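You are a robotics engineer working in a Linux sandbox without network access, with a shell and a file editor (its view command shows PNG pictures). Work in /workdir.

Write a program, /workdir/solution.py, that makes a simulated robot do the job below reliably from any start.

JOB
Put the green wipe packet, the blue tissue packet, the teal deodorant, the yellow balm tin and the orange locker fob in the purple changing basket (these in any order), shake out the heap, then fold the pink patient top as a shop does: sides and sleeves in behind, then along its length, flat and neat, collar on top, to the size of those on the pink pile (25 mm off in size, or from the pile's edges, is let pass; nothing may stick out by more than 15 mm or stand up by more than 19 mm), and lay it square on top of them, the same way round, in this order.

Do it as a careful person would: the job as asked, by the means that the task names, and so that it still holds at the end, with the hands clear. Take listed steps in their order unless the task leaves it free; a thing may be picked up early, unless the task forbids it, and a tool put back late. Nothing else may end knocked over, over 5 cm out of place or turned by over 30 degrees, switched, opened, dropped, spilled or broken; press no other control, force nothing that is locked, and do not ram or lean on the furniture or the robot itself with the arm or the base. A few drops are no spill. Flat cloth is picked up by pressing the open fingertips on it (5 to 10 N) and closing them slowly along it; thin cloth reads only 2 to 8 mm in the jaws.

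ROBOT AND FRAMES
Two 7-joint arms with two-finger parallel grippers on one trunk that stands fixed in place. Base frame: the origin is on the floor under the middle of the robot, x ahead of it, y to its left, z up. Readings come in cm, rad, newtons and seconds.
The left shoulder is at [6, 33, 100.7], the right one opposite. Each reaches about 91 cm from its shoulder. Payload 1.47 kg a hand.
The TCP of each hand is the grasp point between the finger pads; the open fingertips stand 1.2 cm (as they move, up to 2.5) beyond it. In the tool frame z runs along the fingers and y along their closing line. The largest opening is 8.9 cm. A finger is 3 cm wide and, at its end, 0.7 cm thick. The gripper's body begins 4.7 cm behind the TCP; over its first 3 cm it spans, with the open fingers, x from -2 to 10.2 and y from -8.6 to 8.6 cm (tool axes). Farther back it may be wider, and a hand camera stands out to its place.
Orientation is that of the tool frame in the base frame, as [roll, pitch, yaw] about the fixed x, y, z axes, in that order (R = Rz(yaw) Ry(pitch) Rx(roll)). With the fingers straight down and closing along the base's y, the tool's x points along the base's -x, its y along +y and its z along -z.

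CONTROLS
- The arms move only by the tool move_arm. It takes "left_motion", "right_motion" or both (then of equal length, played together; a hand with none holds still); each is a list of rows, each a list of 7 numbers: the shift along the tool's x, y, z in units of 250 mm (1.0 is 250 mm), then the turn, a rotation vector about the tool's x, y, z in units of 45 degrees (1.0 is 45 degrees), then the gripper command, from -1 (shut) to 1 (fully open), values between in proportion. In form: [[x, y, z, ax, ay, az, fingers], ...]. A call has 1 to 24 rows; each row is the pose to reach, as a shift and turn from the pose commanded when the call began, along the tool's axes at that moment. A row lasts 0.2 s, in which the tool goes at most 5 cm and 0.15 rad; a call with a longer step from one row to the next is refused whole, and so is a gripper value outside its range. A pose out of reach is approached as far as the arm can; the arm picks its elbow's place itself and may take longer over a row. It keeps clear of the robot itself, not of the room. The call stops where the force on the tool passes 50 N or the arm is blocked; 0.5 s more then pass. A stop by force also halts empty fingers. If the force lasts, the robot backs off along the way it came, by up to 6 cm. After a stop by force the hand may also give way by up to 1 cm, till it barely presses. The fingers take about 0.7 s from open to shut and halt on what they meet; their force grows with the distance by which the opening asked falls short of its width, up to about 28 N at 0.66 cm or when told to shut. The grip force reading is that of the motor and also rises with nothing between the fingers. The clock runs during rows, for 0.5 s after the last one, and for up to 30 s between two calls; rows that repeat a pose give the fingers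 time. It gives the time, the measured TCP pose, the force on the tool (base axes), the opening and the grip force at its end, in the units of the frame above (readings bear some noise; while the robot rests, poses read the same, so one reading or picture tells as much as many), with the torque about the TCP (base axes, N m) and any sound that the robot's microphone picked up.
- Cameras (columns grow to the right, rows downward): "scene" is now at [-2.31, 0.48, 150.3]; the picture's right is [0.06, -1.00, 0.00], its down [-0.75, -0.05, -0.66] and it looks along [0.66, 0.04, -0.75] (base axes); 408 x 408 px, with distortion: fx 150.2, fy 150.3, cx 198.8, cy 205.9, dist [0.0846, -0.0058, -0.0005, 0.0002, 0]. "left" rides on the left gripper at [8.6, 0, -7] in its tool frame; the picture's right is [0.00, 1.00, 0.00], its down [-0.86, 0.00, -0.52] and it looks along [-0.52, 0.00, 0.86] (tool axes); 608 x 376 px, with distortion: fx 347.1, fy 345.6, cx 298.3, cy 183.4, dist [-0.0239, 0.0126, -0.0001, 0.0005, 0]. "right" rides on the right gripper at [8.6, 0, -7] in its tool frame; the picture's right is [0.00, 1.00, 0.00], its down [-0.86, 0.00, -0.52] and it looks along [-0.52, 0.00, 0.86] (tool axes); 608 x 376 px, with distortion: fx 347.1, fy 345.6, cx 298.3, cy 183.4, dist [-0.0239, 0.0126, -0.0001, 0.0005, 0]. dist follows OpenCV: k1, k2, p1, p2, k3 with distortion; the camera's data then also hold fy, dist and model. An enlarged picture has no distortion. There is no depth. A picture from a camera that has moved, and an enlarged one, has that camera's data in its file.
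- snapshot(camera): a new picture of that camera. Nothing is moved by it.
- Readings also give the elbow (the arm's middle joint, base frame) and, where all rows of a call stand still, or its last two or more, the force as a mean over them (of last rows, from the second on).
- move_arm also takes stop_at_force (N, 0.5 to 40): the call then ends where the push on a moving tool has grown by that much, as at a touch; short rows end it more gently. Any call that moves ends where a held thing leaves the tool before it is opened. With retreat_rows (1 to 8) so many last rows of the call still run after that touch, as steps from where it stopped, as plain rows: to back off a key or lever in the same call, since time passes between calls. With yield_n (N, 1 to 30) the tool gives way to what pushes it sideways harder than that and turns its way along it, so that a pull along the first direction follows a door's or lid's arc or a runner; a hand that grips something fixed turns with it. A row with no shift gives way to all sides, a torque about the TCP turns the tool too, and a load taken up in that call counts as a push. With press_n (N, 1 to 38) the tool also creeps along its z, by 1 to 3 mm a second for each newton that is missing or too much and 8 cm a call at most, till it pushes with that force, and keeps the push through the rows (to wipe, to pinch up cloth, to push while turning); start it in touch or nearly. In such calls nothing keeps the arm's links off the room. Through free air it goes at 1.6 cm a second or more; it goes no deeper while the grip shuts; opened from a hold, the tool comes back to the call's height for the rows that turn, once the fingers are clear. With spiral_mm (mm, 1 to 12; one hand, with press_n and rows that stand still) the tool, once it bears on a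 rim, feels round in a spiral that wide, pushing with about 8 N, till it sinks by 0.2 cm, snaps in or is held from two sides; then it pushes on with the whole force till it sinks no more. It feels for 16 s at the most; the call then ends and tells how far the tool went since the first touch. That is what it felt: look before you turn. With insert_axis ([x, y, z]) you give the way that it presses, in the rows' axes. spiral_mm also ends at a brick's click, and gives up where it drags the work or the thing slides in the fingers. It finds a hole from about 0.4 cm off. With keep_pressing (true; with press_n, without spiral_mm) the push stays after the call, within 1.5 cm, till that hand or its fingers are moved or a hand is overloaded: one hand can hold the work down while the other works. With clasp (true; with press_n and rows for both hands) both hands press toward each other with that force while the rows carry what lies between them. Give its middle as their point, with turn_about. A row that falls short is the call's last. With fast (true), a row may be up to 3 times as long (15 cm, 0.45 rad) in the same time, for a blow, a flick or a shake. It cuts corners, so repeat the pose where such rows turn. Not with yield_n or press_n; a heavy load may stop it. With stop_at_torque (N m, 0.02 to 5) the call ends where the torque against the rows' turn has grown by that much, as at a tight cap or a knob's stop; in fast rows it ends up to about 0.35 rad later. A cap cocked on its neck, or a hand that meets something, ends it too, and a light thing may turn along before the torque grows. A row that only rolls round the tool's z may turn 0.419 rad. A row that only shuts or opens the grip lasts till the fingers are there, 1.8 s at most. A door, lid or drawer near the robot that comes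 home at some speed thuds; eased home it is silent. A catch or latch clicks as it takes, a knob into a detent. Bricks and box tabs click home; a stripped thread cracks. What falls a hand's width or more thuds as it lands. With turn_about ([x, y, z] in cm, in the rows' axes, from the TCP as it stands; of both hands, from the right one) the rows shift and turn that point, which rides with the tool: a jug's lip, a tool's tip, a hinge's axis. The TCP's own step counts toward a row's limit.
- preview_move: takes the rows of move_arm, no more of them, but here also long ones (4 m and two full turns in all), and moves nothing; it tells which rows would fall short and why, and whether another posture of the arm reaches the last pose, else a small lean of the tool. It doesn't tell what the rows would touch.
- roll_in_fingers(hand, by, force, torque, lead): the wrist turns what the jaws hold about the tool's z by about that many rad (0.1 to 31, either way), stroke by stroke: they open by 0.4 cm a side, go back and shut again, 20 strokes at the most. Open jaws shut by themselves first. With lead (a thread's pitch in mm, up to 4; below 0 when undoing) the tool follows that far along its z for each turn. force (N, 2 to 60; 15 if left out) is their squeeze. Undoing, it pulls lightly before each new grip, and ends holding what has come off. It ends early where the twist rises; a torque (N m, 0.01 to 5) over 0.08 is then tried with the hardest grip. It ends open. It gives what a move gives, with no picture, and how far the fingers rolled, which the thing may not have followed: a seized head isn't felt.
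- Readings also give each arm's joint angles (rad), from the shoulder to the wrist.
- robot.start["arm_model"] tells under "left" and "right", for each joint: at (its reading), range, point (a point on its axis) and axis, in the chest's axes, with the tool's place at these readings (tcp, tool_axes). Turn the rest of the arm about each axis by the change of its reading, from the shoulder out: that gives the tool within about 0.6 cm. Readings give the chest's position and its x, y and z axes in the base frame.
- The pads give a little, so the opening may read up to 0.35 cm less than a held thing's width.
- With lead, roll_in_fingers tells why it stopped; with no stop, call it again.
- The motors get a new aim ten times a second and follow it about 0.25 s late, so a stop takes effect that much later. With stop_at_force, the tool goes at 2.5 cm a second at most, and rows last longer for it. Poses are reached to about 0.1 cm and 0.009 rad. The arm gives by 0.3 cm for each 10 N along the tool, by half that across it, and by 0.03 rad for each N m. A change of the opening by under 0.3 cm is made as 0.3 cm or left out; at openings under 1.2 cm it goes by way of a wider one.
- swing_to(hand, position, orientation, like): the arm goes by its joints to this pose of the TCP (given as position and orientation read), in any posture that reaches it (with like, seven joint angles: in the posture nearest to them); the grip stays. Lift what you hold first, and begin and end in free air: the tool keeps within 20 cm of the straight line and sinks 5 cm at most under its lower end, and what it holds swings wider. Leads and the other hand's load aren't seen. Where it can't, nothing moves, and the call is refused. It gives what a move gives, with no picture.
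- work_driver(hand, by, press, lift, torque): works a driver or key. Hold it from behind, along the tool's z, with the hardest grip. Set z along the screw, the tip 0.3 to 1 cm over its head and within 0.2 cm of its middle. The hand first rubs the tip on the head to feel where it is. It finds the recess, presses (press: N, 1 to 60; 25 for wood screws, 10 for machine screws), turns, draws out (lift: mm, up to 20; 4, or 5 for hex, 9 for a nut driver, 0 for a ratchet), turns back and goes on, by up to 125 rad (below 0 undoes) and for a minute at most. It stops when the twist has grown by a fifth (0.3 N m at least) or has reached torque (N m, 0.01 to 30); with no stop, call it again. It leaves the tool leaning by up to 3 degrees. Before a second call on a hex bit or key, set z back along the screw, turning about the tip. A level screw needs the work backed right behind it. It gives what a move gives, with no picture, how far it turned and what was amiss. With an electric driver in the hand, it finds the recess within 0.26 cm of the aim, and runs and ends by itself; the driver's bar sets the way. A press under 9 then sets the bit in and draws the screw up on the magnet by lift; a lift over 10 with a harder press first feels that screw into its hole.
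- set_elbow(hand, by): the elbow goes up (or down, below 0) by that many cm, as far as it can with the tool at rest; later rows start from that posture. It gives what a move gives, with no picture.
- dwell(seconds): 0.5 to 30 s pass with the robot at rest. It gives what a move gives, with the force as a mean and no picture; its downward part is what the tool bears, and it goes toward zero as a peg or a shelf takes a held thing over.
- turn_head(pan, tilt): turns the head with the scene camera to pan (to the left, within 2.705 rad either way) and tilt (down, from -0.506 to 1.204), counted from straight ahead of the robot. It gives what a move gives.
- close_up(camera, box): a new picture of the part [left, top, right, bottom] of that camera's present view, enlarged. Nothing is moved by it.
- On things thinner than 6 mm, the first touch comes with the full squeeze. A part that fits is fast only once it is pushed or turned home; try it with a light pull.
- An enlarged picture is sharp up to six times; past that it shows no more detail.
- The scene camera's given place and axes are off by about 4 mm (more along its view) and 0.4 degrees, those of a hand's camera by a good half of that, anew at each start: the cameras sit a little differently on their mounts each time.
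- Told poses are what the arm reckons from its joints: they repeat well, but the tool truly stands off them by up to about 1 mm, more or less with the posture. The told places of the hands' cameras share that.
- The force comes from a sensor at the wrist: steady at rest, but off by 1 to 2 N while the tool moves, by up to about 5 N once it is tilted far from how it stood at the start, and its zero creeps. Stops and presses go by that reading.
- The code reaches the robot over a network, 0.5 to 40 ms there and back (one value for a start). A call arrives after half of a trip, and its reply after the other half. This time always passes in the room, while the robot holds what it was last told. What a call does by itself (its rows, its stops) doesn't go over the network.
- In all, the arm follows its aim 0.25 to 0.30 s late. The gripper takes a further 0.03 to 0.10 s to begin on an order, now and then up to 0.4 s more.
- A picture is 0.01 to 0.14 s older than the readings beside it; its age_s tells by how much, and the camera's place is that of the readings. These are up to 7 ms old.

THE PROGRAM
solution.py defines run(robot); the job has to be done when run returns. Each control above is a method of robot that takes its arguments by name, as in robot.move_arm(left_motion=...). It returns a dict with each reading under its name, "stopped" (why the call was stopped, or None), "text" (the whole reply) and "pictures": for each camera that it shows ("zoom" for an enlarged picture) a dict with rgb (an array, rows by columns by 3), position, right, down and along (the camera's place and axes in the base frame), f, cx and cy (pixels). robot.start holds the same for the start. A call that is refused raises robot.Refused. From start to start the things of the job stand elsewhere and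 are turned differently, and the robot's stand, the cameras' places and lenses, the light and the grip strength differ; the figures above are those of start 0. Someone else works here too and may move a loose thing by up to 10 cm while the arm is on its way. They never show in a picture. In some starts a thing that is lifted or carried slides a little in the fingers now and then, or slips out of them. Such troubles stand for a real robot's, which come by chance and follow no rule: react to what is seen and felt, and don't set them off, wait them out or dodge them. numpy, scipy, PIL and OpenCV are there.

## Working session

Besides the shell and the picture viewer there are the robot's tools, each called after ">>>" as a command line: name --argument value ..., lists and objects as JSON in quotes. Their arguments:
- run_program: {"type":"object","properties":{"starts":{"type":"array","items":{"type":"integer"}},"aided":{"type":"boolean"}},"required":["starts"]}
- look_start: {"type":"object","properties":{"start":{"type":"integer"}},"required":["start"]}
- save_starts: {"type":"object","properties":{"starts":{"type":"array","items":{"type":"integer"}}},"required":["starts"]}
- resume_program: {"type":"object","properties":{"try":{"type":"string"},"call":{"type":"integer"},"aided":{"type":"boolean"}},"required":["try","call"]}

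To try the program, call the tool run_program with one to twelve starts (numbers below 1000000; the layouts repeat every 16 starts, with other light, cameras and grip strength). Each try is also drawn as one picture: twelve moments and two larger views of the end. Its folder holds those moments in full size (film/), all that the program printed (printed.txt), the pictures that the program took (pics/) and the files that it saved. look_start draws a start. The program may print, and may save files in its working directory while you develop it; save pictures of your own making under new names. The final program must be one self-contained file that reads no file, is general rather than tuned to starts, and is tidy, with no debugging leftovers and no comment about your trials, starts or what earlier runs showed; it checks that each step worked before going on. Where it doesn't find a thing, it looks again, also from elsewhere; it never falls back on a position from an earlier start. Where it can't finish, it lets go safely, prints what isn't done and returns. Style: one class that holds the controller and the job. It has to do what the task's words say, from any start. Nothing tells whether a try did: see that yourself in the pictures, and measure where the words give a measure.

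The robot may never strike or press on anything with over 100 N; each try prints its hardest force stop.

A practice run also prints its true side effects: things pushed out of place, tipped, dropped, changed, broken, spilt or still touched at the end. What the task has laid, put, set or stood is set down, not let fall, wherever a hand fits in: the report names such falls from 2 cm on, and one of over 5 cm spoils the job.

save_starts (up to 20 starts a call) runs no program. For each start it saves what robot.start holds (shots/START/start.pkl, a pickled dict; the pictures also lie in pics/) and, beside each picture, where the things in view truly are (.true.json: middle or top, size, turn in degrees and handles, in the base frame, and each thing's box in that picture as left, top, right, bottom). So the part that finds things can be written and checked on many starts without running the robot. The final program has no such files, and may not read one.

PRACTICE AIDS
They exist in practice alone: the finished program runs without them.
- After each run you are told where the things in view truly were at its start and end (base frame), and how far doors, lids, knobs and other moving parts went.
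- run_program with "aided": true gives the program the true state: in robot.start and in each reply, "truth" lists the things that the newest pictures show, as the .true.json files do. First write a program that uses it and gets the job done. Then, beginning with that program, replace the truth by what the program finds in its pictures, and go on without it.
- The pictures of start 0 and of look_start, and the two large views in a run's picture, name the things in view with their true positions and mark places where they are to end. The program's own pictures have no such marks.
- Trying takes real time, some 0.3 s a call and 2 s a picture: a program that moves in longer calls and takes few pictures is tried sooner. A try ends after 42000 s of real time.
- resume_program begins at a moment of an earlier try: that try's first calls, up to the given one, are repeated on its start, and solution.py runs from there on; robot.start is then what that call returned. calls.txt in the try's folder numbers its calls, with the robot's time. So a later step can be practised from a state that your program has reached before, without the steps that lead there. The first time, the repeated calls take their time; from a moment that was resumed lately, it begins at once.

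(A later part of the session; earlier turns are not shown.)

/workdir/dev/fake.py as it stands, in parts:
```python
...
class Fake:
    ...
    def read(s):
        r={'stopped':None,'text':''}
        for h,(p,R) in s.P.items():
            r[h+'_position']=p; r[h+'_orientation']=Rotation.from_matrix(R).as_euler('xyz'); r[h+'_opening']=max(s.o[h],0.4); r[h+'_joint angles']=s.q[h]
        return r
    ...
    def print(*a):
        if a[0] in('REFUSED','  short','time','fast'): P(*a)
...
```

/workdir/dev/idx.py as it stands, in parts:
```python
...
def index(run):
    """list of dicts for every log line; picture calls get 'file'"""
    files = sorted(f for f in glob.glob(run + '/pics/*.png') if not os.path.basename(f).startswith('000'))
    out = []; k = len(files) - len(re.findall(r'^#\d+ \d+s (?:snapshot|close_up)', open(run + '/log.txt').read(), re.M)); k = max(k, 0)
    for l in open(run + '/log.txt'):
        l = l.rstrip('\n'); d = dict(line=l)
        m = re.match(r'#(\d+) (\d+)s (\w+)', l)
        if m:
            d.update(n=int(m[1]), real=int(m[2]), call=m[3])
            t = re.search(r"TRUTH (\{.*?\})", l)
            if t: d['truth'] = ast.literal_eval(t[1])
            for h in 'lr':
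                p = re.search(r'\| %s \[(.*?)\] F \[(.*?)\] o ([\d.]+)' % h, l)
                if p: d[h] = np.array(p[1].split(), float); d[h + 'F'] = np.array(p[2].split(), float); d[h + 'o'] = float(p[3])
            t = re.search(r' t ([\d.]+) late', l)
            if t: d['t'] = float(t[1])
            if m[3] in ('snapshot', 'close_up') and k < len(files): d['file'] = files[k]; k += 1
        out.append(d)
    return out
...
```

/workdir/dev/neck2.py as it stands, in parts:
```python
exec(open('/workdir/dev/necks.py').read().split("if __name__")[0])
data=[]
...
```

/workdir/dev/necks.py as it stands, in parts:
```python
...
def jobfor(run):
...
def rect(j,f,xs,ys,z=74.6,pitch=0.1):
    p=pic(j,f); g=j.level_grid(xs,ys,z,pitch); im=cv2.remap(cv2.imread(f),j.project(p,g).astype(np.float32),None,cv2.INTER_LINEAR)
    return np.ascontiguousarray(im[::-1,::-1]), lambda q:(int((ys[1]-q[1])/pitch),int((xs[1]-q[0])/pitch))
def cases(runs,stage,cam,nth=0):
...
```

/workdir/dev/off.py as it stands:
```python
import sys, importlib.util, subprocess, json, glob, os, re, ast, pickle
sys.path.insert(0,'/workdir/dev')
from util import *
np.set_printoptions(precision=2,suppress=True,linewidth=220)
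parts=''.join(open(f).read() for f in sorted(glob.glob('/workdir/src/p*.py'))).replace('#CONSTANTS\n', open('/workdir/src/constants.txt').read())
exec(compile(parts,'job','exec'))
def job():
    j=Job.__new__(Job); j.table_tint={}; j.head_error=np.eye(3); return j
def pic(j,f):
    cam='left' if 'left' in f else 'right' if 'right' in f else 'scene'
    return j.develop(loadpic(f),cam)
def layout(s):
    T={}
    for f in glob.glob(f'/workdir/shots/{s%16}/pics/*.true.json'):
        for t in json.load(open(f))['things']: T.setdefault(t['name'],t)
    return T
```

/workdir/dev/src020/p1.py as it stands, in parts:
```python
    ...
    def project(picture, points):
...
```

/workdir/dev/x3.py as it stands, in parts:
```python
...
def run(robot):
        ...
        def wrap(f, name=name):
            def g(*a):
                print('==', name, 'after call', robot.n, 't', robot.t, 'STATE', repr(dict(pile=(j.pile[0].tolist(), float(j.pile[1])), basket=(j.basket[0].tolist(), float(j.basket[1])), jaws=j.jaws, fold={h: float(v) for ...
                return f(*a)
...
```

```bash
cd /workdir/dev; cat > times.py <<'EOF'
import sys,glob
from idx import *
for run in sorted(glob.glob('/workdir/runs/%s_start*'%sys.argv[1])):
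    idx=index(run); real=0; out=[]
    for d in idx:
        real=d.get('real',real)
        if d['line'].startswith('=='):
            p=d['line'].split(); out.append(f"{p[1]}:{float(p[6]):.0f}/{real//60}" if len(p)>6 else p[1])
        elif d['line'].startswith(('Starting','LATE','Not')): out.append('['+d['line'][:50]+']')
    print(run[-3:],' '.join(out),'END',real//60)
EOF
python3 times.py 020
```

```text
212 hang:140/29 hand_over:150/36 hang:166/48 hand_over:178/57 hold_up:196/71 take_next_corner:205/78 hold_up:226/94 flip:239/104 hold_up:262/117 flip:272/122 hold_up:293/131 lay_out:306/139 take_side:312/142 [Starting over: the neck is not at the top's far en] hang:343/163 hand_over:351/166 hang:369/170 hand_over:379/172 hold_up:395/177 flip:405/181 hold_up:431/187 take_next_corner:442/189 hold_up:459/193 flip:470/196 hold_up:496/203 take_next_corner:506/206 [LATE] END 211
213 hang:112/10 hand_over:120/20 hang:139/46 hand_over:148/54 hold_up:164/67 take_next_corner:176/75 hold_up:194/92 flip:206/102 hold_up:228/117 lay_out:238/123 take_side:244/126 turn_side:279/149 fold_sides:290/156 take_crease:306/163 lay_on_pile:333/170 END 173
214 hang:106/8 hand_over:114/18 hang:131/39 hand_over:142/49 hold_up:159/64 take_next_corner:171/75 hold_up:194/94 flip:208/106 hold_up:232/120 lay_out:242/125 take_side:248/128 turn_side:284/154 turn_over:293/159 fold_sides:351/175 take_crease:363/178 lay_on_pile:379/181 END 187
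215 hang:124/14 hand_over:133/20 hang:149/31 hand_over:160/39 hold_up:172/49 take_next_corner:182/59 hold_up:204/78 flip:216/88 hold_up:241/104 flip:251/112 hold_up:272/124 lay_out:284/133 take_side:290/138 [Starting over: the top is not where it should be.] [Starting over: the top is not where it should be.] [Starting over: the top is not where it should be.] END 160
216 hang:114/11 hand_over:123/21 hang:137/39 hand_over:147/49 hold_up:157/56 take_next_corner:169/66 hold_up:186/80 flip:199/90 hold_up:221/105 lay_out:231/112 take_side:237/116 turn_side:273/138 turn_over:284/144 fold_sides:342/168 take_crease:359/173 lay_on_pile:380/178 END 182
217 hang:110/11 hand_over:118/22 hang:135/46 hand_over:146/58 hold_up:163/73 take_next_corner:176/85 hold_up:197/104 flip:209/115 hold_up:233/126 flip:244/132 hold_up:266/147 take_next_corner:282/160 hold_up:305/168 take_next_corner:315/170 hold_up:338/178 take_next_corner:352/182 hold_up:368/186 flip:378/188 [Starting over: the hem's corners were not found.] hang:405/194 hand_over:415/196 hang:431/201 hand_over:441/204 hold_up:456/208 take_next_corner:470/211 hold_up:487/215 flip:497/218 hold_up:518/223 [LATE] END 224
218 hang:127/11 hand_over:135/23 hang:159/60 hand_over:171/70 hold_up:188/81 take_next_corner:202/88 hold_up:224/104 flip:238/115 hold_up:261/125 lay_out:271/129 take_side:277/132 turn_side:308/152 turn_over:320/158 fold_sides:372/172 take_crease:387/176 lay_on_pile:408/182 END 186
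219 hang:114/9 hand_over:122/19 hang:140/43 hand_over:150/52 hold_up:166/66 take_next_corner:179/76 hold_up:198/92 flip:211/104 hold_up:234/119 [Starting over: the top is not in the fingers.] hang:247/125 hand_over:257/129 hang:272/138 hand_over:283/145 hold_up:298/155 take_next_corner:311/162 hold_up:330/169 flip:344/173 hold_up:366/179 lay_out:376/182 take_side:383/183 turn_side:413/191 turn_over:424/194 fold_sides:484/207 take_crease:502/210 lay_on_pile:522/214 [LATE] END 214
220 hang:114/10 hand_over:123/21 hang:136/41 hand_over:146/53 hold_up:163/68 take_next_corner:174/77 hold_up:195/96 flip:208/108 hold_up:232/122 lay_out:241/127 take_side:247/131 turn_side:280/152 turn_over:293/160 [Starting over: the top could not be pinched.] hang:332/167 hand_over:342/170 hang:359/174 hand_over:369/177 hold_up:384/181 take_next_corner:396/184 hold_up:420/190 flip:432/192 hold_up:451/196 flip:460/199 hold_up:477/204 take_next_corner:488/208 hold_up:512/215 flip:520/219 [LATE] END 219
221 hang:113/9 hand_over:121/19 hang:136/37 hand_over:147/48 hold_up:164/63 take_next_corner:176/73 hold_up:197/91 flip:211/102 hold_up:235/117 lay_out:246/123 [Starting over: the top does not lie flat.] hang:274/138 hand_over:284/143 hang:300/153 hand_over:313/161 hold_up:329/166 take_next_corner:342/169 hold_up:358/175 flip:371/184 hold_up:392/188 lay_out:402/190 take_side:408/192 turn_side:444/202 turn_over:456/205 fold_sides:516/218 [LATE] END 220
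222 hang:125/13 [Starting over: the top is not in the fingers.] hang:151/28 hand_over:160/34 hang:176/44 hand_over:187/52 hold_up:200/61 take_next_corner:210/70 hold_up:234/87 flip:245/94 hold_up:268/107 flip:277/115 hold_up:299/126 lay_out:309/132 take_side:316/135 turn_side:351/157 turn_over:364/163 [Starting over: the top could not be pinched.] hang:404/168 hand_over:414/171 hang:430/176 [Starting over: the top is not in the fingers.] END 179
223 hang:127/16 hand_over:134/22 hang:146/30 hand_over:158/38 hold_up:169/48 take_next_corner:180/58 hold_up:203/77 take_next_corner:214/84 hold_up:236/102 flip:250/113 hold_up:273/125 take_next_corner:286/132 hold_up:308/147 flip:322/158 hold_up:343/165 lay_out:353/168 take_side:359/170 turn_side:413/185 turn_over:423/188 [Starting over: the top could not be pinched.] hang:466/193 hand_over:477/196 hang:496/201 hand_over:507/204 [LATE] END 207
```

```bash
cd /workdir; for r in runs/020_start*; do echo "--- $r"; grep -E '^(hold|next corner|Starting|laid out|== (hang|flip))' $r/log.txt | sed 's/ STATE.*//; s/after call//' | cut -c1-110 | tr '\n' ';' | sed 's/== //g; s/np.float64//g'; echo; done; cat dev/holds.py
```

```text
--- runs/020_start212
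hang  89 t 140.2;hang  98 t 166.2;hold None 58.9 0.47 99.0 24.5;next corner left 7.0 -7.439060183389413 24.5 30;hold None 51.2 0.83 43.0 46.5;flip  131 t 239.2;hold neck 28.5 0.71 41.0 57.5;flip  144 t 271.9;hold hem 27.9 0.78 34.0 58.0;laid out 108.19799999999977 1633.76 [(24.92), (31.88), (29.96), (31.92;Starting over: the neck is not at the top's far end.;hang  174 t 342.8;hang  183 t 368.8;hold None 60.3 0.96 47.5 42.0;flip  199 t 405.2;hold hem 40.7 0.69 48.5 58.5;next corner left 4.0 0.6527192620666291 58.5 44;hold None 56.8 0.89 51.0 41.0;flip  228 t 469.7;hold hem 40.8 0.53 44.0 56.5;next corner left 11.0 6.097958151219151 56.5 44;
--- runs/020_start213
hang  82 t 112.0;hang  91 t 138.6;hold None 67.4 0.69 51.5 41.0;next corner right 21.0 15.298410839007795 40.5 44;hold None 56.5 0.97 45.0 42.5;flip  125 t 206.1;hold hem 37.0 0.93 46.0 53.0;laid out 109.9999999999998 2547.2000000000003 [(34.28), (41.56), (42.44), np.flo;
--- runs/020_start214
hang  86 t 106.3;hang  95 t 131.3;hold None 65.1 0.64 61.0 34.0;next corner right 18.0 21.95847070216275 33.5 44;hold None 62.3 0.96 47.5 43.5;flip  132 t 207.6;hold hem 39.9 0.84 48.5 52.5;laid out 110.3999999999998 2531.04 [(38.36), (42.96), (43.04), (48.08);
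--- runs/020_start215
hang  82 t 123.7;hang  91 t 149.0;hold None 61.5 0.32 59.5 32.0;next corner left 11.5 4.726191479525683 32.0 30;hold None 38.5 0.9 31.5 52.5;flip  122 t 216.0;hold neck 22.1 0.63 32.5 58.5;flip  136 t 251.3;hold hem 35.6 0.75 33.5 46.5;laid out 105.99999999999982 1919.52 [(33.32), (34.6), (36.92), (37.2),;Starting over: the top is not where it should be.;Starting over: the top is not where it should be.;Starting over: the top is not where it should be.;
--- runs/020_start216
hang  82 t 114.5;hang  91 t 137.0;hold None 66.8 0.62 49.5 45.0;next corner left 22.5 -13.417117196017204 45.0 44;hold None 61.2 0.98 45.5 47.0;flip  125 t 199.2;hold hem 37.6 0.82 49.5 56.5;laid out 107.19999999999982 2384.0 [(35.52), (42.28), (43.52), (49.08);
--- runs/020_start217
hang  81 t 109.7;hang  90 t 135.3;hold None 61.4 0.38 62.0 27.5;next corner right 7.0 -4.677571806391471 27.5 30;hold None 35.4 0.86 38.0 50.0;flip  121 t 208.9;hold neck 27.2 0.67 41.0 61.5;flip  135 t 243.8;hold hem 46.0 0.49 35.0 43.5;next corner left 13.0 6.503866976183053 43.5 44;hold None 43.8 0.55 27.5 63.0;next corner right 17.0 -2.8877732214052934 63.0 44;hold None 56.7 0.5 42.0 51.0;next corner left 18.5 -2.838542452174522 51.0 44;hold None 54.4 0.97 45.0 49.0;flip  193 t 378.4;Starting over: the hem's corners were not found.;hang  200 t 404.9;hang  209 t 430.9;hold None 66.0 0.54 67.0 27.0;next corner right 5.5 -9.996603076954992 27.0 30;hold None 33.5 1.0 41.0 52.5;flip  239 t 496.9;
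--- runs/020_start218
hang  90 t 127.2;hang  99 t 159.2;hold None 71.6 0.67 52.0 42.0;next corner left 22.0 -15.775245379674708 42.0 44;hold None 65.0 0.98 46.5 50.0;flip  137 t 238.3;hold hem 40.8 0.74 50.0 60.0;laid out 109.9999999999998 2509.44 [(38.72), (44.32), (43.800000000000004), np.f;
--- runs/020_start219
hang  82 t 114.2;hang  91 t 140.4;hold None 69.2 0.69 50.5 41.5;next corner right 20.5 13.423604343275924 41.0 44;hold None 59.1 0.98 46.0 44.0;flip  126 t 211.4;Starting over: the top is not in the fingers.;hang  140 t 247.3;hang  149 t 272.4;hold None 71.3 0.7 51.5 40.5;next corner right 23.5 15.850527420199008 40.0 44;hold None 60.0 1.0 45.5 45.5;flip  184 t 344.4;hold hem 40.1 0.89 48.0 58.5;laid out 107.92799999999968 2282.56 [(38.2), (42.08), (42.800000000000004), np.f;
--- runs/020_start220
hang  82 t 113.8;hang  91 t 136.0;hold None 59.6 0.75 56.0 30.0;next corner left 18.0 -26.808703113059035 27.0 44;hold None 59.4 0.97 47.0 49.0;flip  124 t 208.4;hold hem 35.9 0.76 47.5 58.5;laid out 108.79999999999981 2327.52 [(32.8), (41.28), (40.72), (42.76);Starting over: the top could not be pinched.;hang  181 t 332.0;hang  190 t 358.8;hold None 69.7 0.4 66.5 38.0;next corner right 9.0 -18.827886785956647 38.0 30;hold None 33.9 0.73 45.0 62.5;flip  221 t 432.1;hold neck 32.0 0.37 36.5 32.5;flip  234 t 460.5;hold hem 20.5 0.69 30.5 41.5;next corner left 5.0 1.7715230054947533 41.5 44;hold None 44.5 0.77 45.0 31.5;flip  258 t 520.2;
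--- runs/020_start221
hang  82 t 113.3;hang  91 t 135.6;hold None 63.5 0.71 58.0 29.0;next corner left 25.0 -25.73714416005465 29.0 44;hold None 59.2 0.93 47.5 50.5;flip  125 t 210.9;hold hem 39.7 0.85 45.5 61.0;laid out 102.79999999999983 2172.32 [(37.76), (42.96), (42.64), (44.88;laid out 102.79999999999983 2202.56 [(37.72), (42.76), (42.64), (46.48;laid out 102.86799999999985 2213.92 [(37.6), (42.800000000000004), (42.64), np.f;Starting over: the top does not lie flat.;hang  151 t 273.9;hang  160 t 300.3;hold None 71.7 0.68 51.5 39.5;next corner right 23.5 15.629072623744879 39.5 44;hold None 55.9 0.98 44.5 44.5;flip  195 t 371.0;hold hem 40.1 0.9 50.5 56.5;laid out 107.9999999999998 2433.28 [(38.24), (42.68), (42.92), (47.08);
--- runs/020_start222
hang  86 t 125.4;Starting over: the top is not in the fingers.;hang  94 t 151.4;hang  103 t 176.1;hold None 64.1 0.48 65.5 34.0;next corner right 5.5 -9.541779168686062 34.0 30;hold None 36.5 0.87 43.0 62.0;flip  132 t 244.7;hold neck 32.9 0.97 33.5 55.5;flip  147 t 277.4;hold hem 27.0 0.7 35.5 61.0;laid out 110.3999999999998 1871.3600000000001 [(23.080000000000002), (29.96), (3;Starting over: the top could not be pinched.;hang  205 t 403.9;hang  214 t 430.5;Starting over: the top is not in the fingers.;
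--- runs/020_start223
hang  86 t 126.7;hang  95 t 146.4;hold None 61.6 0.38 56.0 32.5;next corner right 10.0 -11.321023851603552 32.5 30;hold None 36.2 0.69 32.0 61.0;next corner right 21.0 0.9010507030867316 61.0 44;hold None 56.8 0.87 52.0 29.0;flip  140 t 249.7;hold hem 45.1 0.48 35.5 63.5;next corner left 12.0 1.9649564734422995 63.5 44;hold None 62.2 0.97 46.0 48.0;flip  172 t 322.3;hold hem 36.6 0.86 46.0 54.0;laid out 110.3999999999998 2361.6 [(34.56), (41.480000000000004), (40.4), np.flo;Starting over: the top could not be pinched.;hang  234 t 465.8;hang  243 t 495.5;
import sys; sys.path.insert(0,'/workdir/dev')
from idx import *
import cv2
def holds(run):
    idx=index(run); out=[]; L=R=T=F=None
    for d in idx:
        L=d.get('l',L); R=d.get('r',R); T=d.get('truth',T)
        if 'file' in d: F=d
        if d['line'].startswith('hold '):
            P=dict(zip(('H1','H2','S1','S2','N'),T['own_corners']+[T['neck']]))
            near=lambda p:' '.join('%s:%d'%(k,v) for v,k in sorted((np.linalg.norm(p-np.array(q)),k) for k,q in P.items())[:2])
            out.append((F,near(L),near(R),d['line']))
    return out
if __name__=='__main__':
    rows=[]; H=int(sys.argv[2])
    for s in sys.argv[3:]:
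        ims=[]
        for F,l,r,line in holds(f'/workdir/runs/{sys.argv[1]}_start{s}')[:7]:
            im=cv2.resize(cv2.imread(F['file']),(H,H),interpolation=cv2.INTER_AREA); w=line.split()
            for k,t in enumerate((f"{s} #{F['n']} {w[1]} sp {w[2]} ev {w[3]}",l+' | '+r)): cv2.rectangle(im,(0,k*15),(H,k*15+15),(0,0,0),-1); cv2.putText(im,t,(3,12+k*15),0,0.42,(0,255,255),1)
            ims.append(im)
        rows.append(np.hstack(ims))
    W=max(r.shape[1] for r in rows); cv2.imwrite('/tmp/m.png',np.vstack([np.pad(r,((0,0),(0,W-r.shape[1]),(0,0))) for r in rows]))
```

```bash
cd /workdir/dev; python3 holds.py 020 260 212 215 217 220 222 223
```

```text
(no output)
```

View /tmp/m.png

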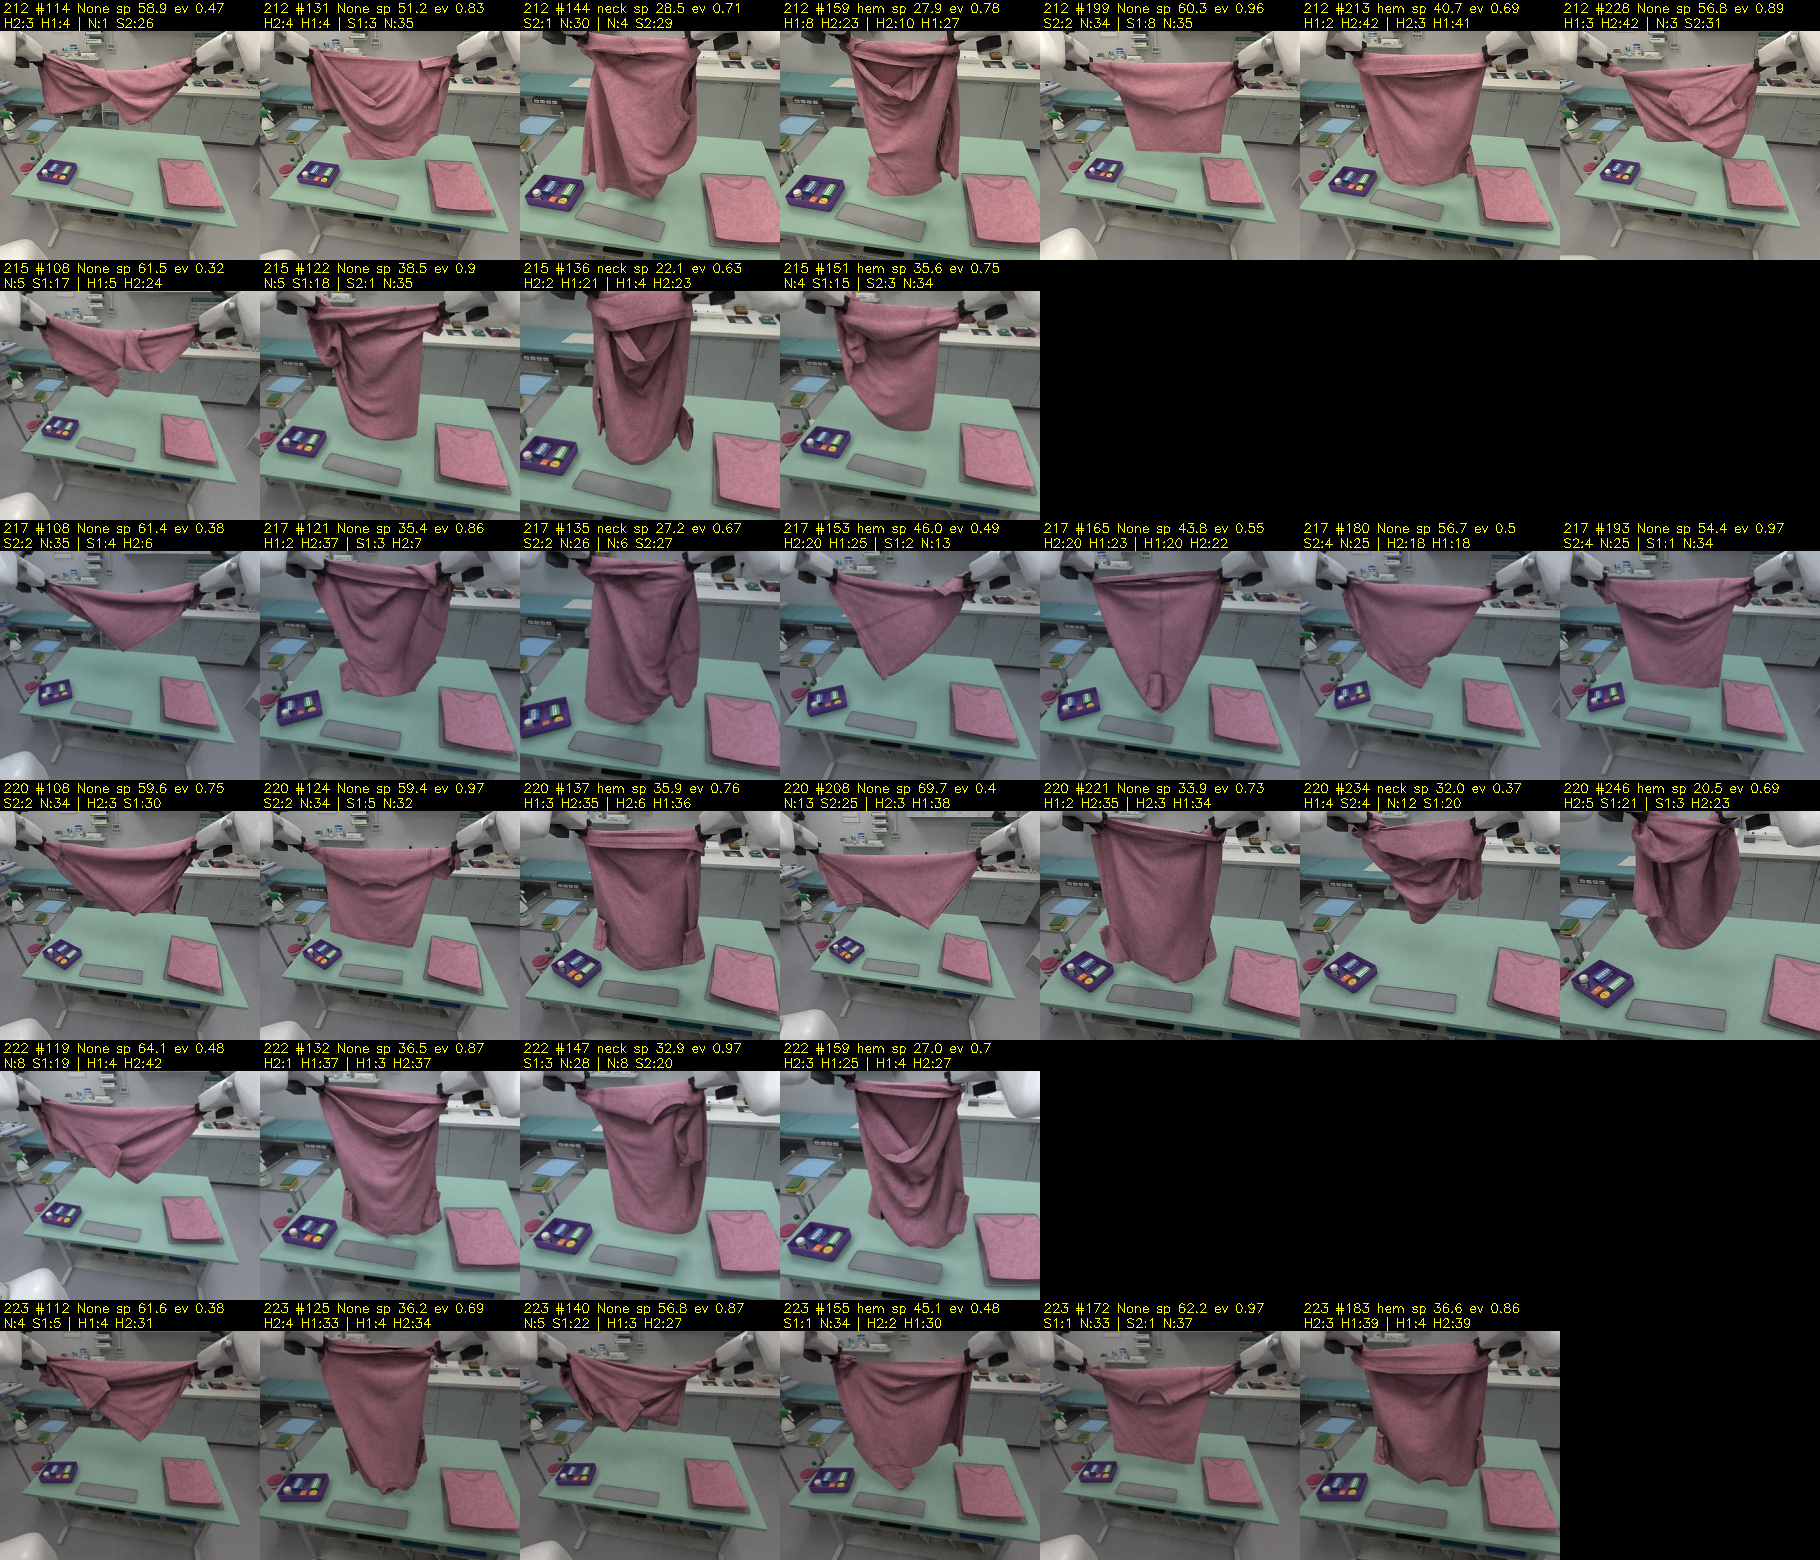

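```bash
cd /workdir/dev; cat > trailv.py <<'EOF'
exec(open('/workdir/dev/necks.py').read().split("if __name__")[0])
ims=[]
for run in sorted(glob.glob('/workdir/runs/%s_start*'%sys.argv[1])):
    j,idx=jobfor(run); T=None; F=None; L=R=None; stage=None; hung=None
    for d in idx:
        T=d.get('truth',T); L=d.get('l',L); R=d.get('r',R)
        if 'file' in d: F=d
        if d['line'].startswith('=='): stage=d['line'].split()[1]
        if stage=='hand_over' and d['line'].startswith('tip '):
            hand=d['line'].split()[1]; near,end=[np.array(x.split(),float) for x in re.findall(r'\[(.*?)\]',d['line'])]
            hold=R if hand=='left' else L
            P=dict(zip(('H1','H2','S1','S2','N'),T['own_corners']+[T['neck']]))
            held=min(P,key=lambda k:np.linalg.norm(hold-np.array(P[k])))
            if held[0]!=sys.argv[2]: continue
            im,px=rect(j,F['file'],(near[0]-20,near[0]+25),(near[1]-22.5,near[1]+22.5),pitch=0.15)
            for k,q in P.items():
                if q[2]<82: cv2.circle(im,px(q),3,(255,0,0),-1); cv2.putText(im,k,px(q),0,0.45,(255,255,255),1)
            cv2.circle(im,px(end),4,(0,0,255),2); cv2.circle(im,px(near),3,(0,255,0),1)
            cv2.putText(im,f"{run[-3:]} #{F['n']} {held} {np.linalg.norm(hold-np.array(P[held])):.0f} {hand}",(3,13),0,0.45,(0,255,255),1); ims.append(im[:300,:300])
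while len(ims)%6: ims.append(ims[0]*0)
cv2.imwrite('/tmp/m.png',np.vstack([np.hstack(ims[i:i+6]) for i in range(0,len(ims),6)]))
EOF
python3 trailv.py 020 H
```

```text
(no output)
```

View /tmp/m.png

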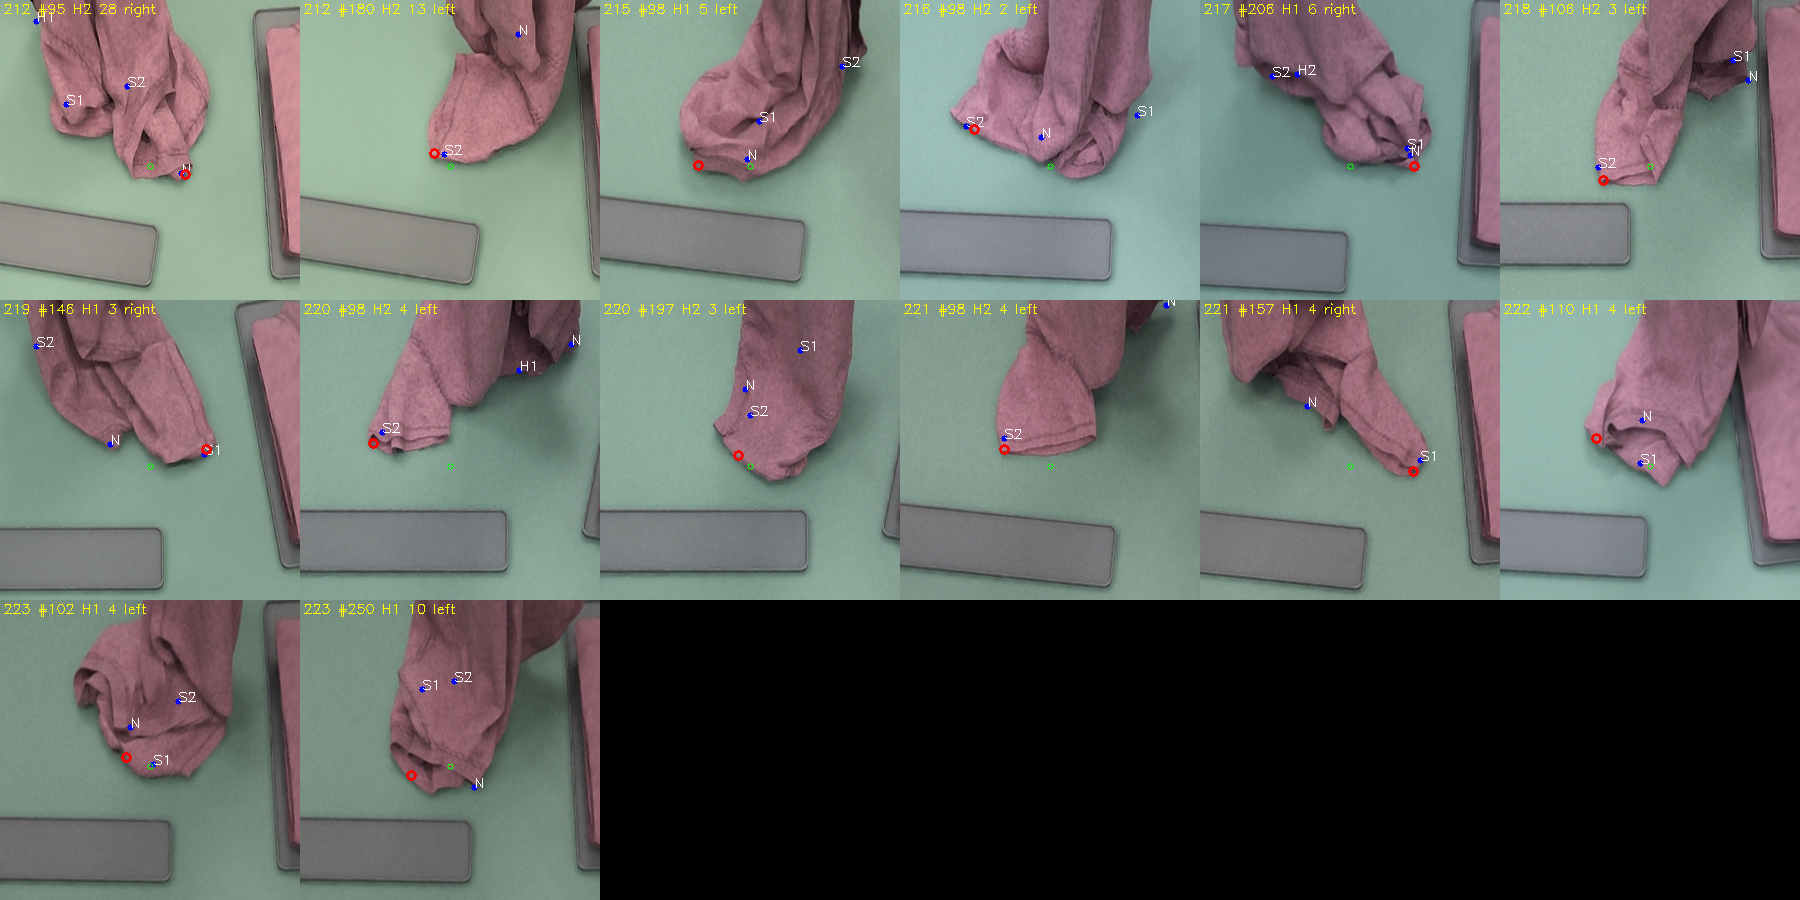

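```bash
cd /workdir/dev; cat > hangv.py <<'EOF'
exec(open('/workdir/dev/necks.py').read().split("if __name__")[0])
ims=[]
for run in sorted(glob.glob('/workdir/runs/%s_start*'%sys.argv[1])):
    j,idx=jobfor(run); T=None; F=None; L=R=None; stage=None; hung=None
    for d in idx:
        T=d.get('truth',T); L=d.get('l',L); R=d.get('r',R)
        if 'file' in d: F=d
        if d['line'].startswith('=='): stage=d['line'].split()[1]
        if stage=='hang' and d['line'].startswith('outline '):
            hand='left' if 'left' in d['line'] else 'right'
            hold=L if hand=='left' else R
            P=dict(zip(('H1','H2','S1','S2','N'),T['own_corners']+[T['neck']]))
            held=min(P,key=lambda k:np.linalg.norm(hold-np.array(P[k])))
            if held[0]not in sys.argv[2]: continue
            im=cv2.imread(F['file']); p=pic(j,F['file'])
            for k,q in P.items():
                c=tuple(j.project(p,np.array(q)).astype(int)); cv2.circle(im,c,4,(255,0,0),-1); cv2.putText(im,f'{k} {q[2]:.0f}',c,0,0.5,(255,255,0),1)
            c=j.project(p,np.array([hold[0],hold[1],95])).astype(int); s=im.shape[0]; x0=int(np.clip(c[0]-s*0.17,0,s*0.66))
            im=im[:,x0:x0+int(s*0.34)]; im=cv2.resize(im,(200,590))
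            cv2.putText(im,f"{run[-3:]} #{F['n']} {held} {np.linalg.norm(hold-np.array(P[held])):.0f} {hand}",(3,13),0,0.45,(0,255,255),1); ims.append(im)
            print(run[-3:],F['n'],hold,d['line'],{k:round(q[2]) for k,q in P.items()})
while len(ims)%7: ims.append(ims[0]*0)
cv2.imwrite('/tmp/m.png',np.vstack([np.hstack(ims[i:i+7]) for i in range(0,len(ims),7)]))
EOF
python3 hangv.py 020 H
```

```text
212 93 [ 63.7   4.3 148.6] outline ('left',) 73.8 [ 0  0  0  0 54 54 50 42 44 44  0  0  0] {'H1': 116, 'H2': 122, 'S1': 105, 'S2': 100, 'N': 102}
212 178 [ 63.5  11.8 148.3] outline ('right',) 66.5 [ 0  0  0  0 48 57 61 64 64 52 42  0  0] {'H1': 112, 'H2': 138, 'S1': 118, 'S2': 88, 'N': 102}
215 96 [ 63.   12.  148.2] outline ('right',) 66.5 [ 0  0  0  0 52 58 62 64 66 65  0  0  0] {'H1': 146, 'H2': 130, 'S1': 88, 'S2': 102, 'N': 92}
216 96 [ 63.1  12.1 148.3] outline ('right',) 66.5 [ 0  0  0  0 66 68 70 66 66 65 64  0  0] {'H1': 113, 'H2': 146, 'S1': 99, 'S2': 81, 'N': 87}
217 204 [ 63.2   0.  148. ] outline ('left',) 70.5 [ 0  0  0 48 64 63 61 60 46 43  0  0  0] {'H1': 142, 'H2': 106, 'S1': 80, 'S2': 105, 'N': 89}
218 104 [ 63.1  11.8 148.3] outline ('right',) 66.5 [ 0  0  0  0 46 59 58 56 62 74 79  0  0] {'H1': 110, 'H2': 147, 'S1': 98, 'S2': 79, 'N': 86}
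219 144 [ 63.5   6.1 148.2] outline ('left',) 74.9 [ 0  0  0 44 66 71 72 66 66 68  0  0  0] {'H1': 145, 'H2': 104, 'S1': 76, 'S2': 100, 'N': 84}
220 96 [ 63.   11.8 148.3] outline ('right',) 66.5 [ 0  0  0 40 43 44 44 44 46 61 56  0  0] {'H1': 113, 'H2': 148, 'S1': 121, 'S2': 89, 'N': 107}
220 195 [ 62.8  12.2 148.3] outline ('right',) 66.5 [ 0  0  0  0  0 39 72 75 76 72 68  0  0] {'H1': 115, 'H2': 146, 'S1': 99, 'S2': 82, 'N': 88}
221 96 [ 63.1  12.1 148.4] outline ('right',) 66.5 [ 0  0  0  0 40 42 44 46 48 66 54  0  0] {'H1': 113, 'H2': 147, 'S1': 116, 'S2': 89, 'N': 104}
221 155 [ 63.1   0.4 148.3] outline ('left',) 70.8 [ 0  0  0 46 70 66 65 64 56 54  0  0  0] {'H1': 145, 'H2': 105, 'S1': 77, 'S2': 102, 'N': 86}
222 108 [ 62.9  11.9 148.2] outline ('right',) 66.5 [ 0  0  0  0 45 50 71 72 67 70 68  0  0] {'H1': 146, 'H2': 110, 'S1': 79, 'S2': 100, 'N': 87}
223 100 [ 62.8  12.2 148.2] outline ('right',) 66.5 [ 0  0  0  0  0 64 67 66 58 60  0  0  0] {'H1': 148, 'H2': 122, 'S1': 85, 'S2': 106, 'N': 91}
223 248 [ 62.8  12.1 148.4] outline ('right',) 66.5 [ 0  0  0  0 44 46 63 66 64 59 57 54  0] {'H1': 141, 'H2': 126, 'S1': 88, 'S2': 101, 'N': 93}
```

View /tmp/m.png

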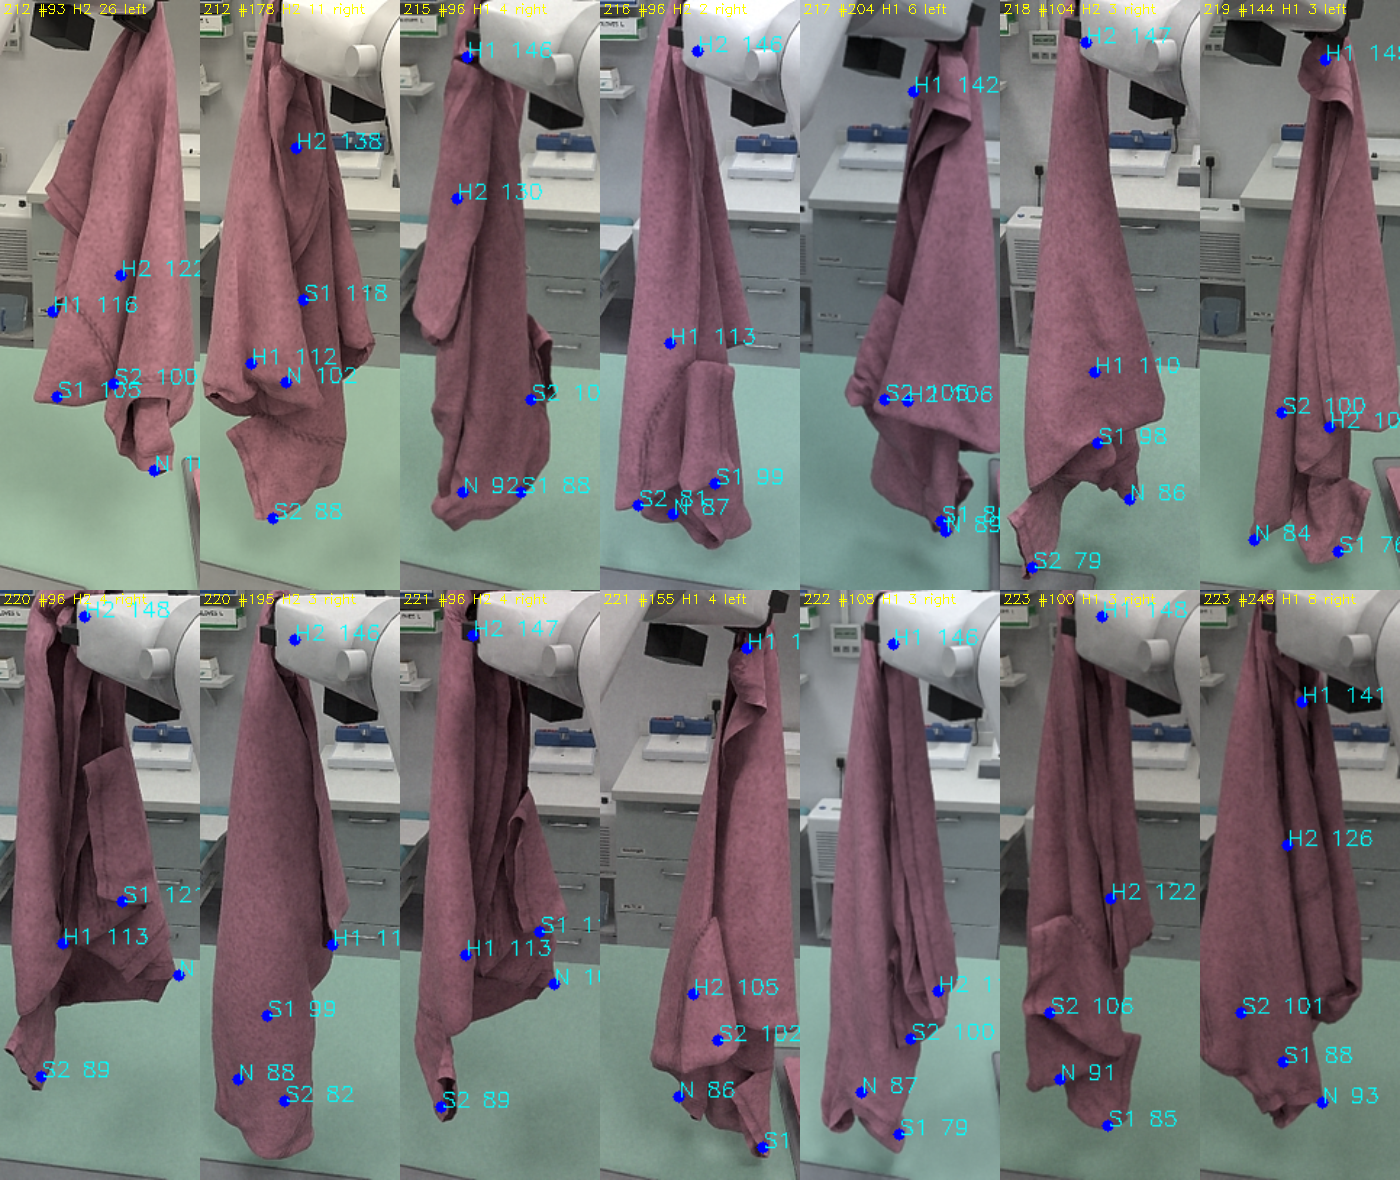

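```bash
cd /workdir/dev; cat > hemv.py <<'EOF'
exec(open('/workdir/dev/necks.py').read().split("if __name__")[0])
ims=[]
for run,j,d,T in cases(sorted(glob.glob('/workdir/runs/%s_start*'%sys.argv[1])),'take_side','right'):
    idx=index(run); k=[i for i,e in enumerate(idx) if e.get('n')==d['n']][0]
    pin=[e['line'] for e in idx[k:] if e['line'].startswith('pinch')][0]
    q=ast.literal_eval(pin[6:])['right'][0]
    prev=[e for e in idx[:k] if 'l' in e and 'r' in e][-2]
    im,px=rect(j,d['file'],(42,80),(q[1]-22,q[1]+33),pitch=0.1)
    for c in T['own_corners'][:2]: cv2.circle(im,px(c),4,(255,0,0),-1)
    cv2.circle(im,px(q),5,(0,0,255),2)
    for h in 'lr': cv2.circle(im,px(prev[h]),5,(0,255,0),2)
    cv2.putText(im,f"{run[-3:]} #{d['n']} {np.array(T['own_corners'][:2])[:,:2].tolist()} {q[:2]}",(3,13),0,0.45,(0,255,255),1); ims.append(im[:380,:550])
while len(ims)%3: ims.append(ims[0]*0)
cv2.imwrite('/tmp/m.png',np.vstack([np.hstack(ims[i:i+3]) for i in range(0,len(ims),3)]))
EOF
python3 hemv.py 020
```

```text
(no output)
```

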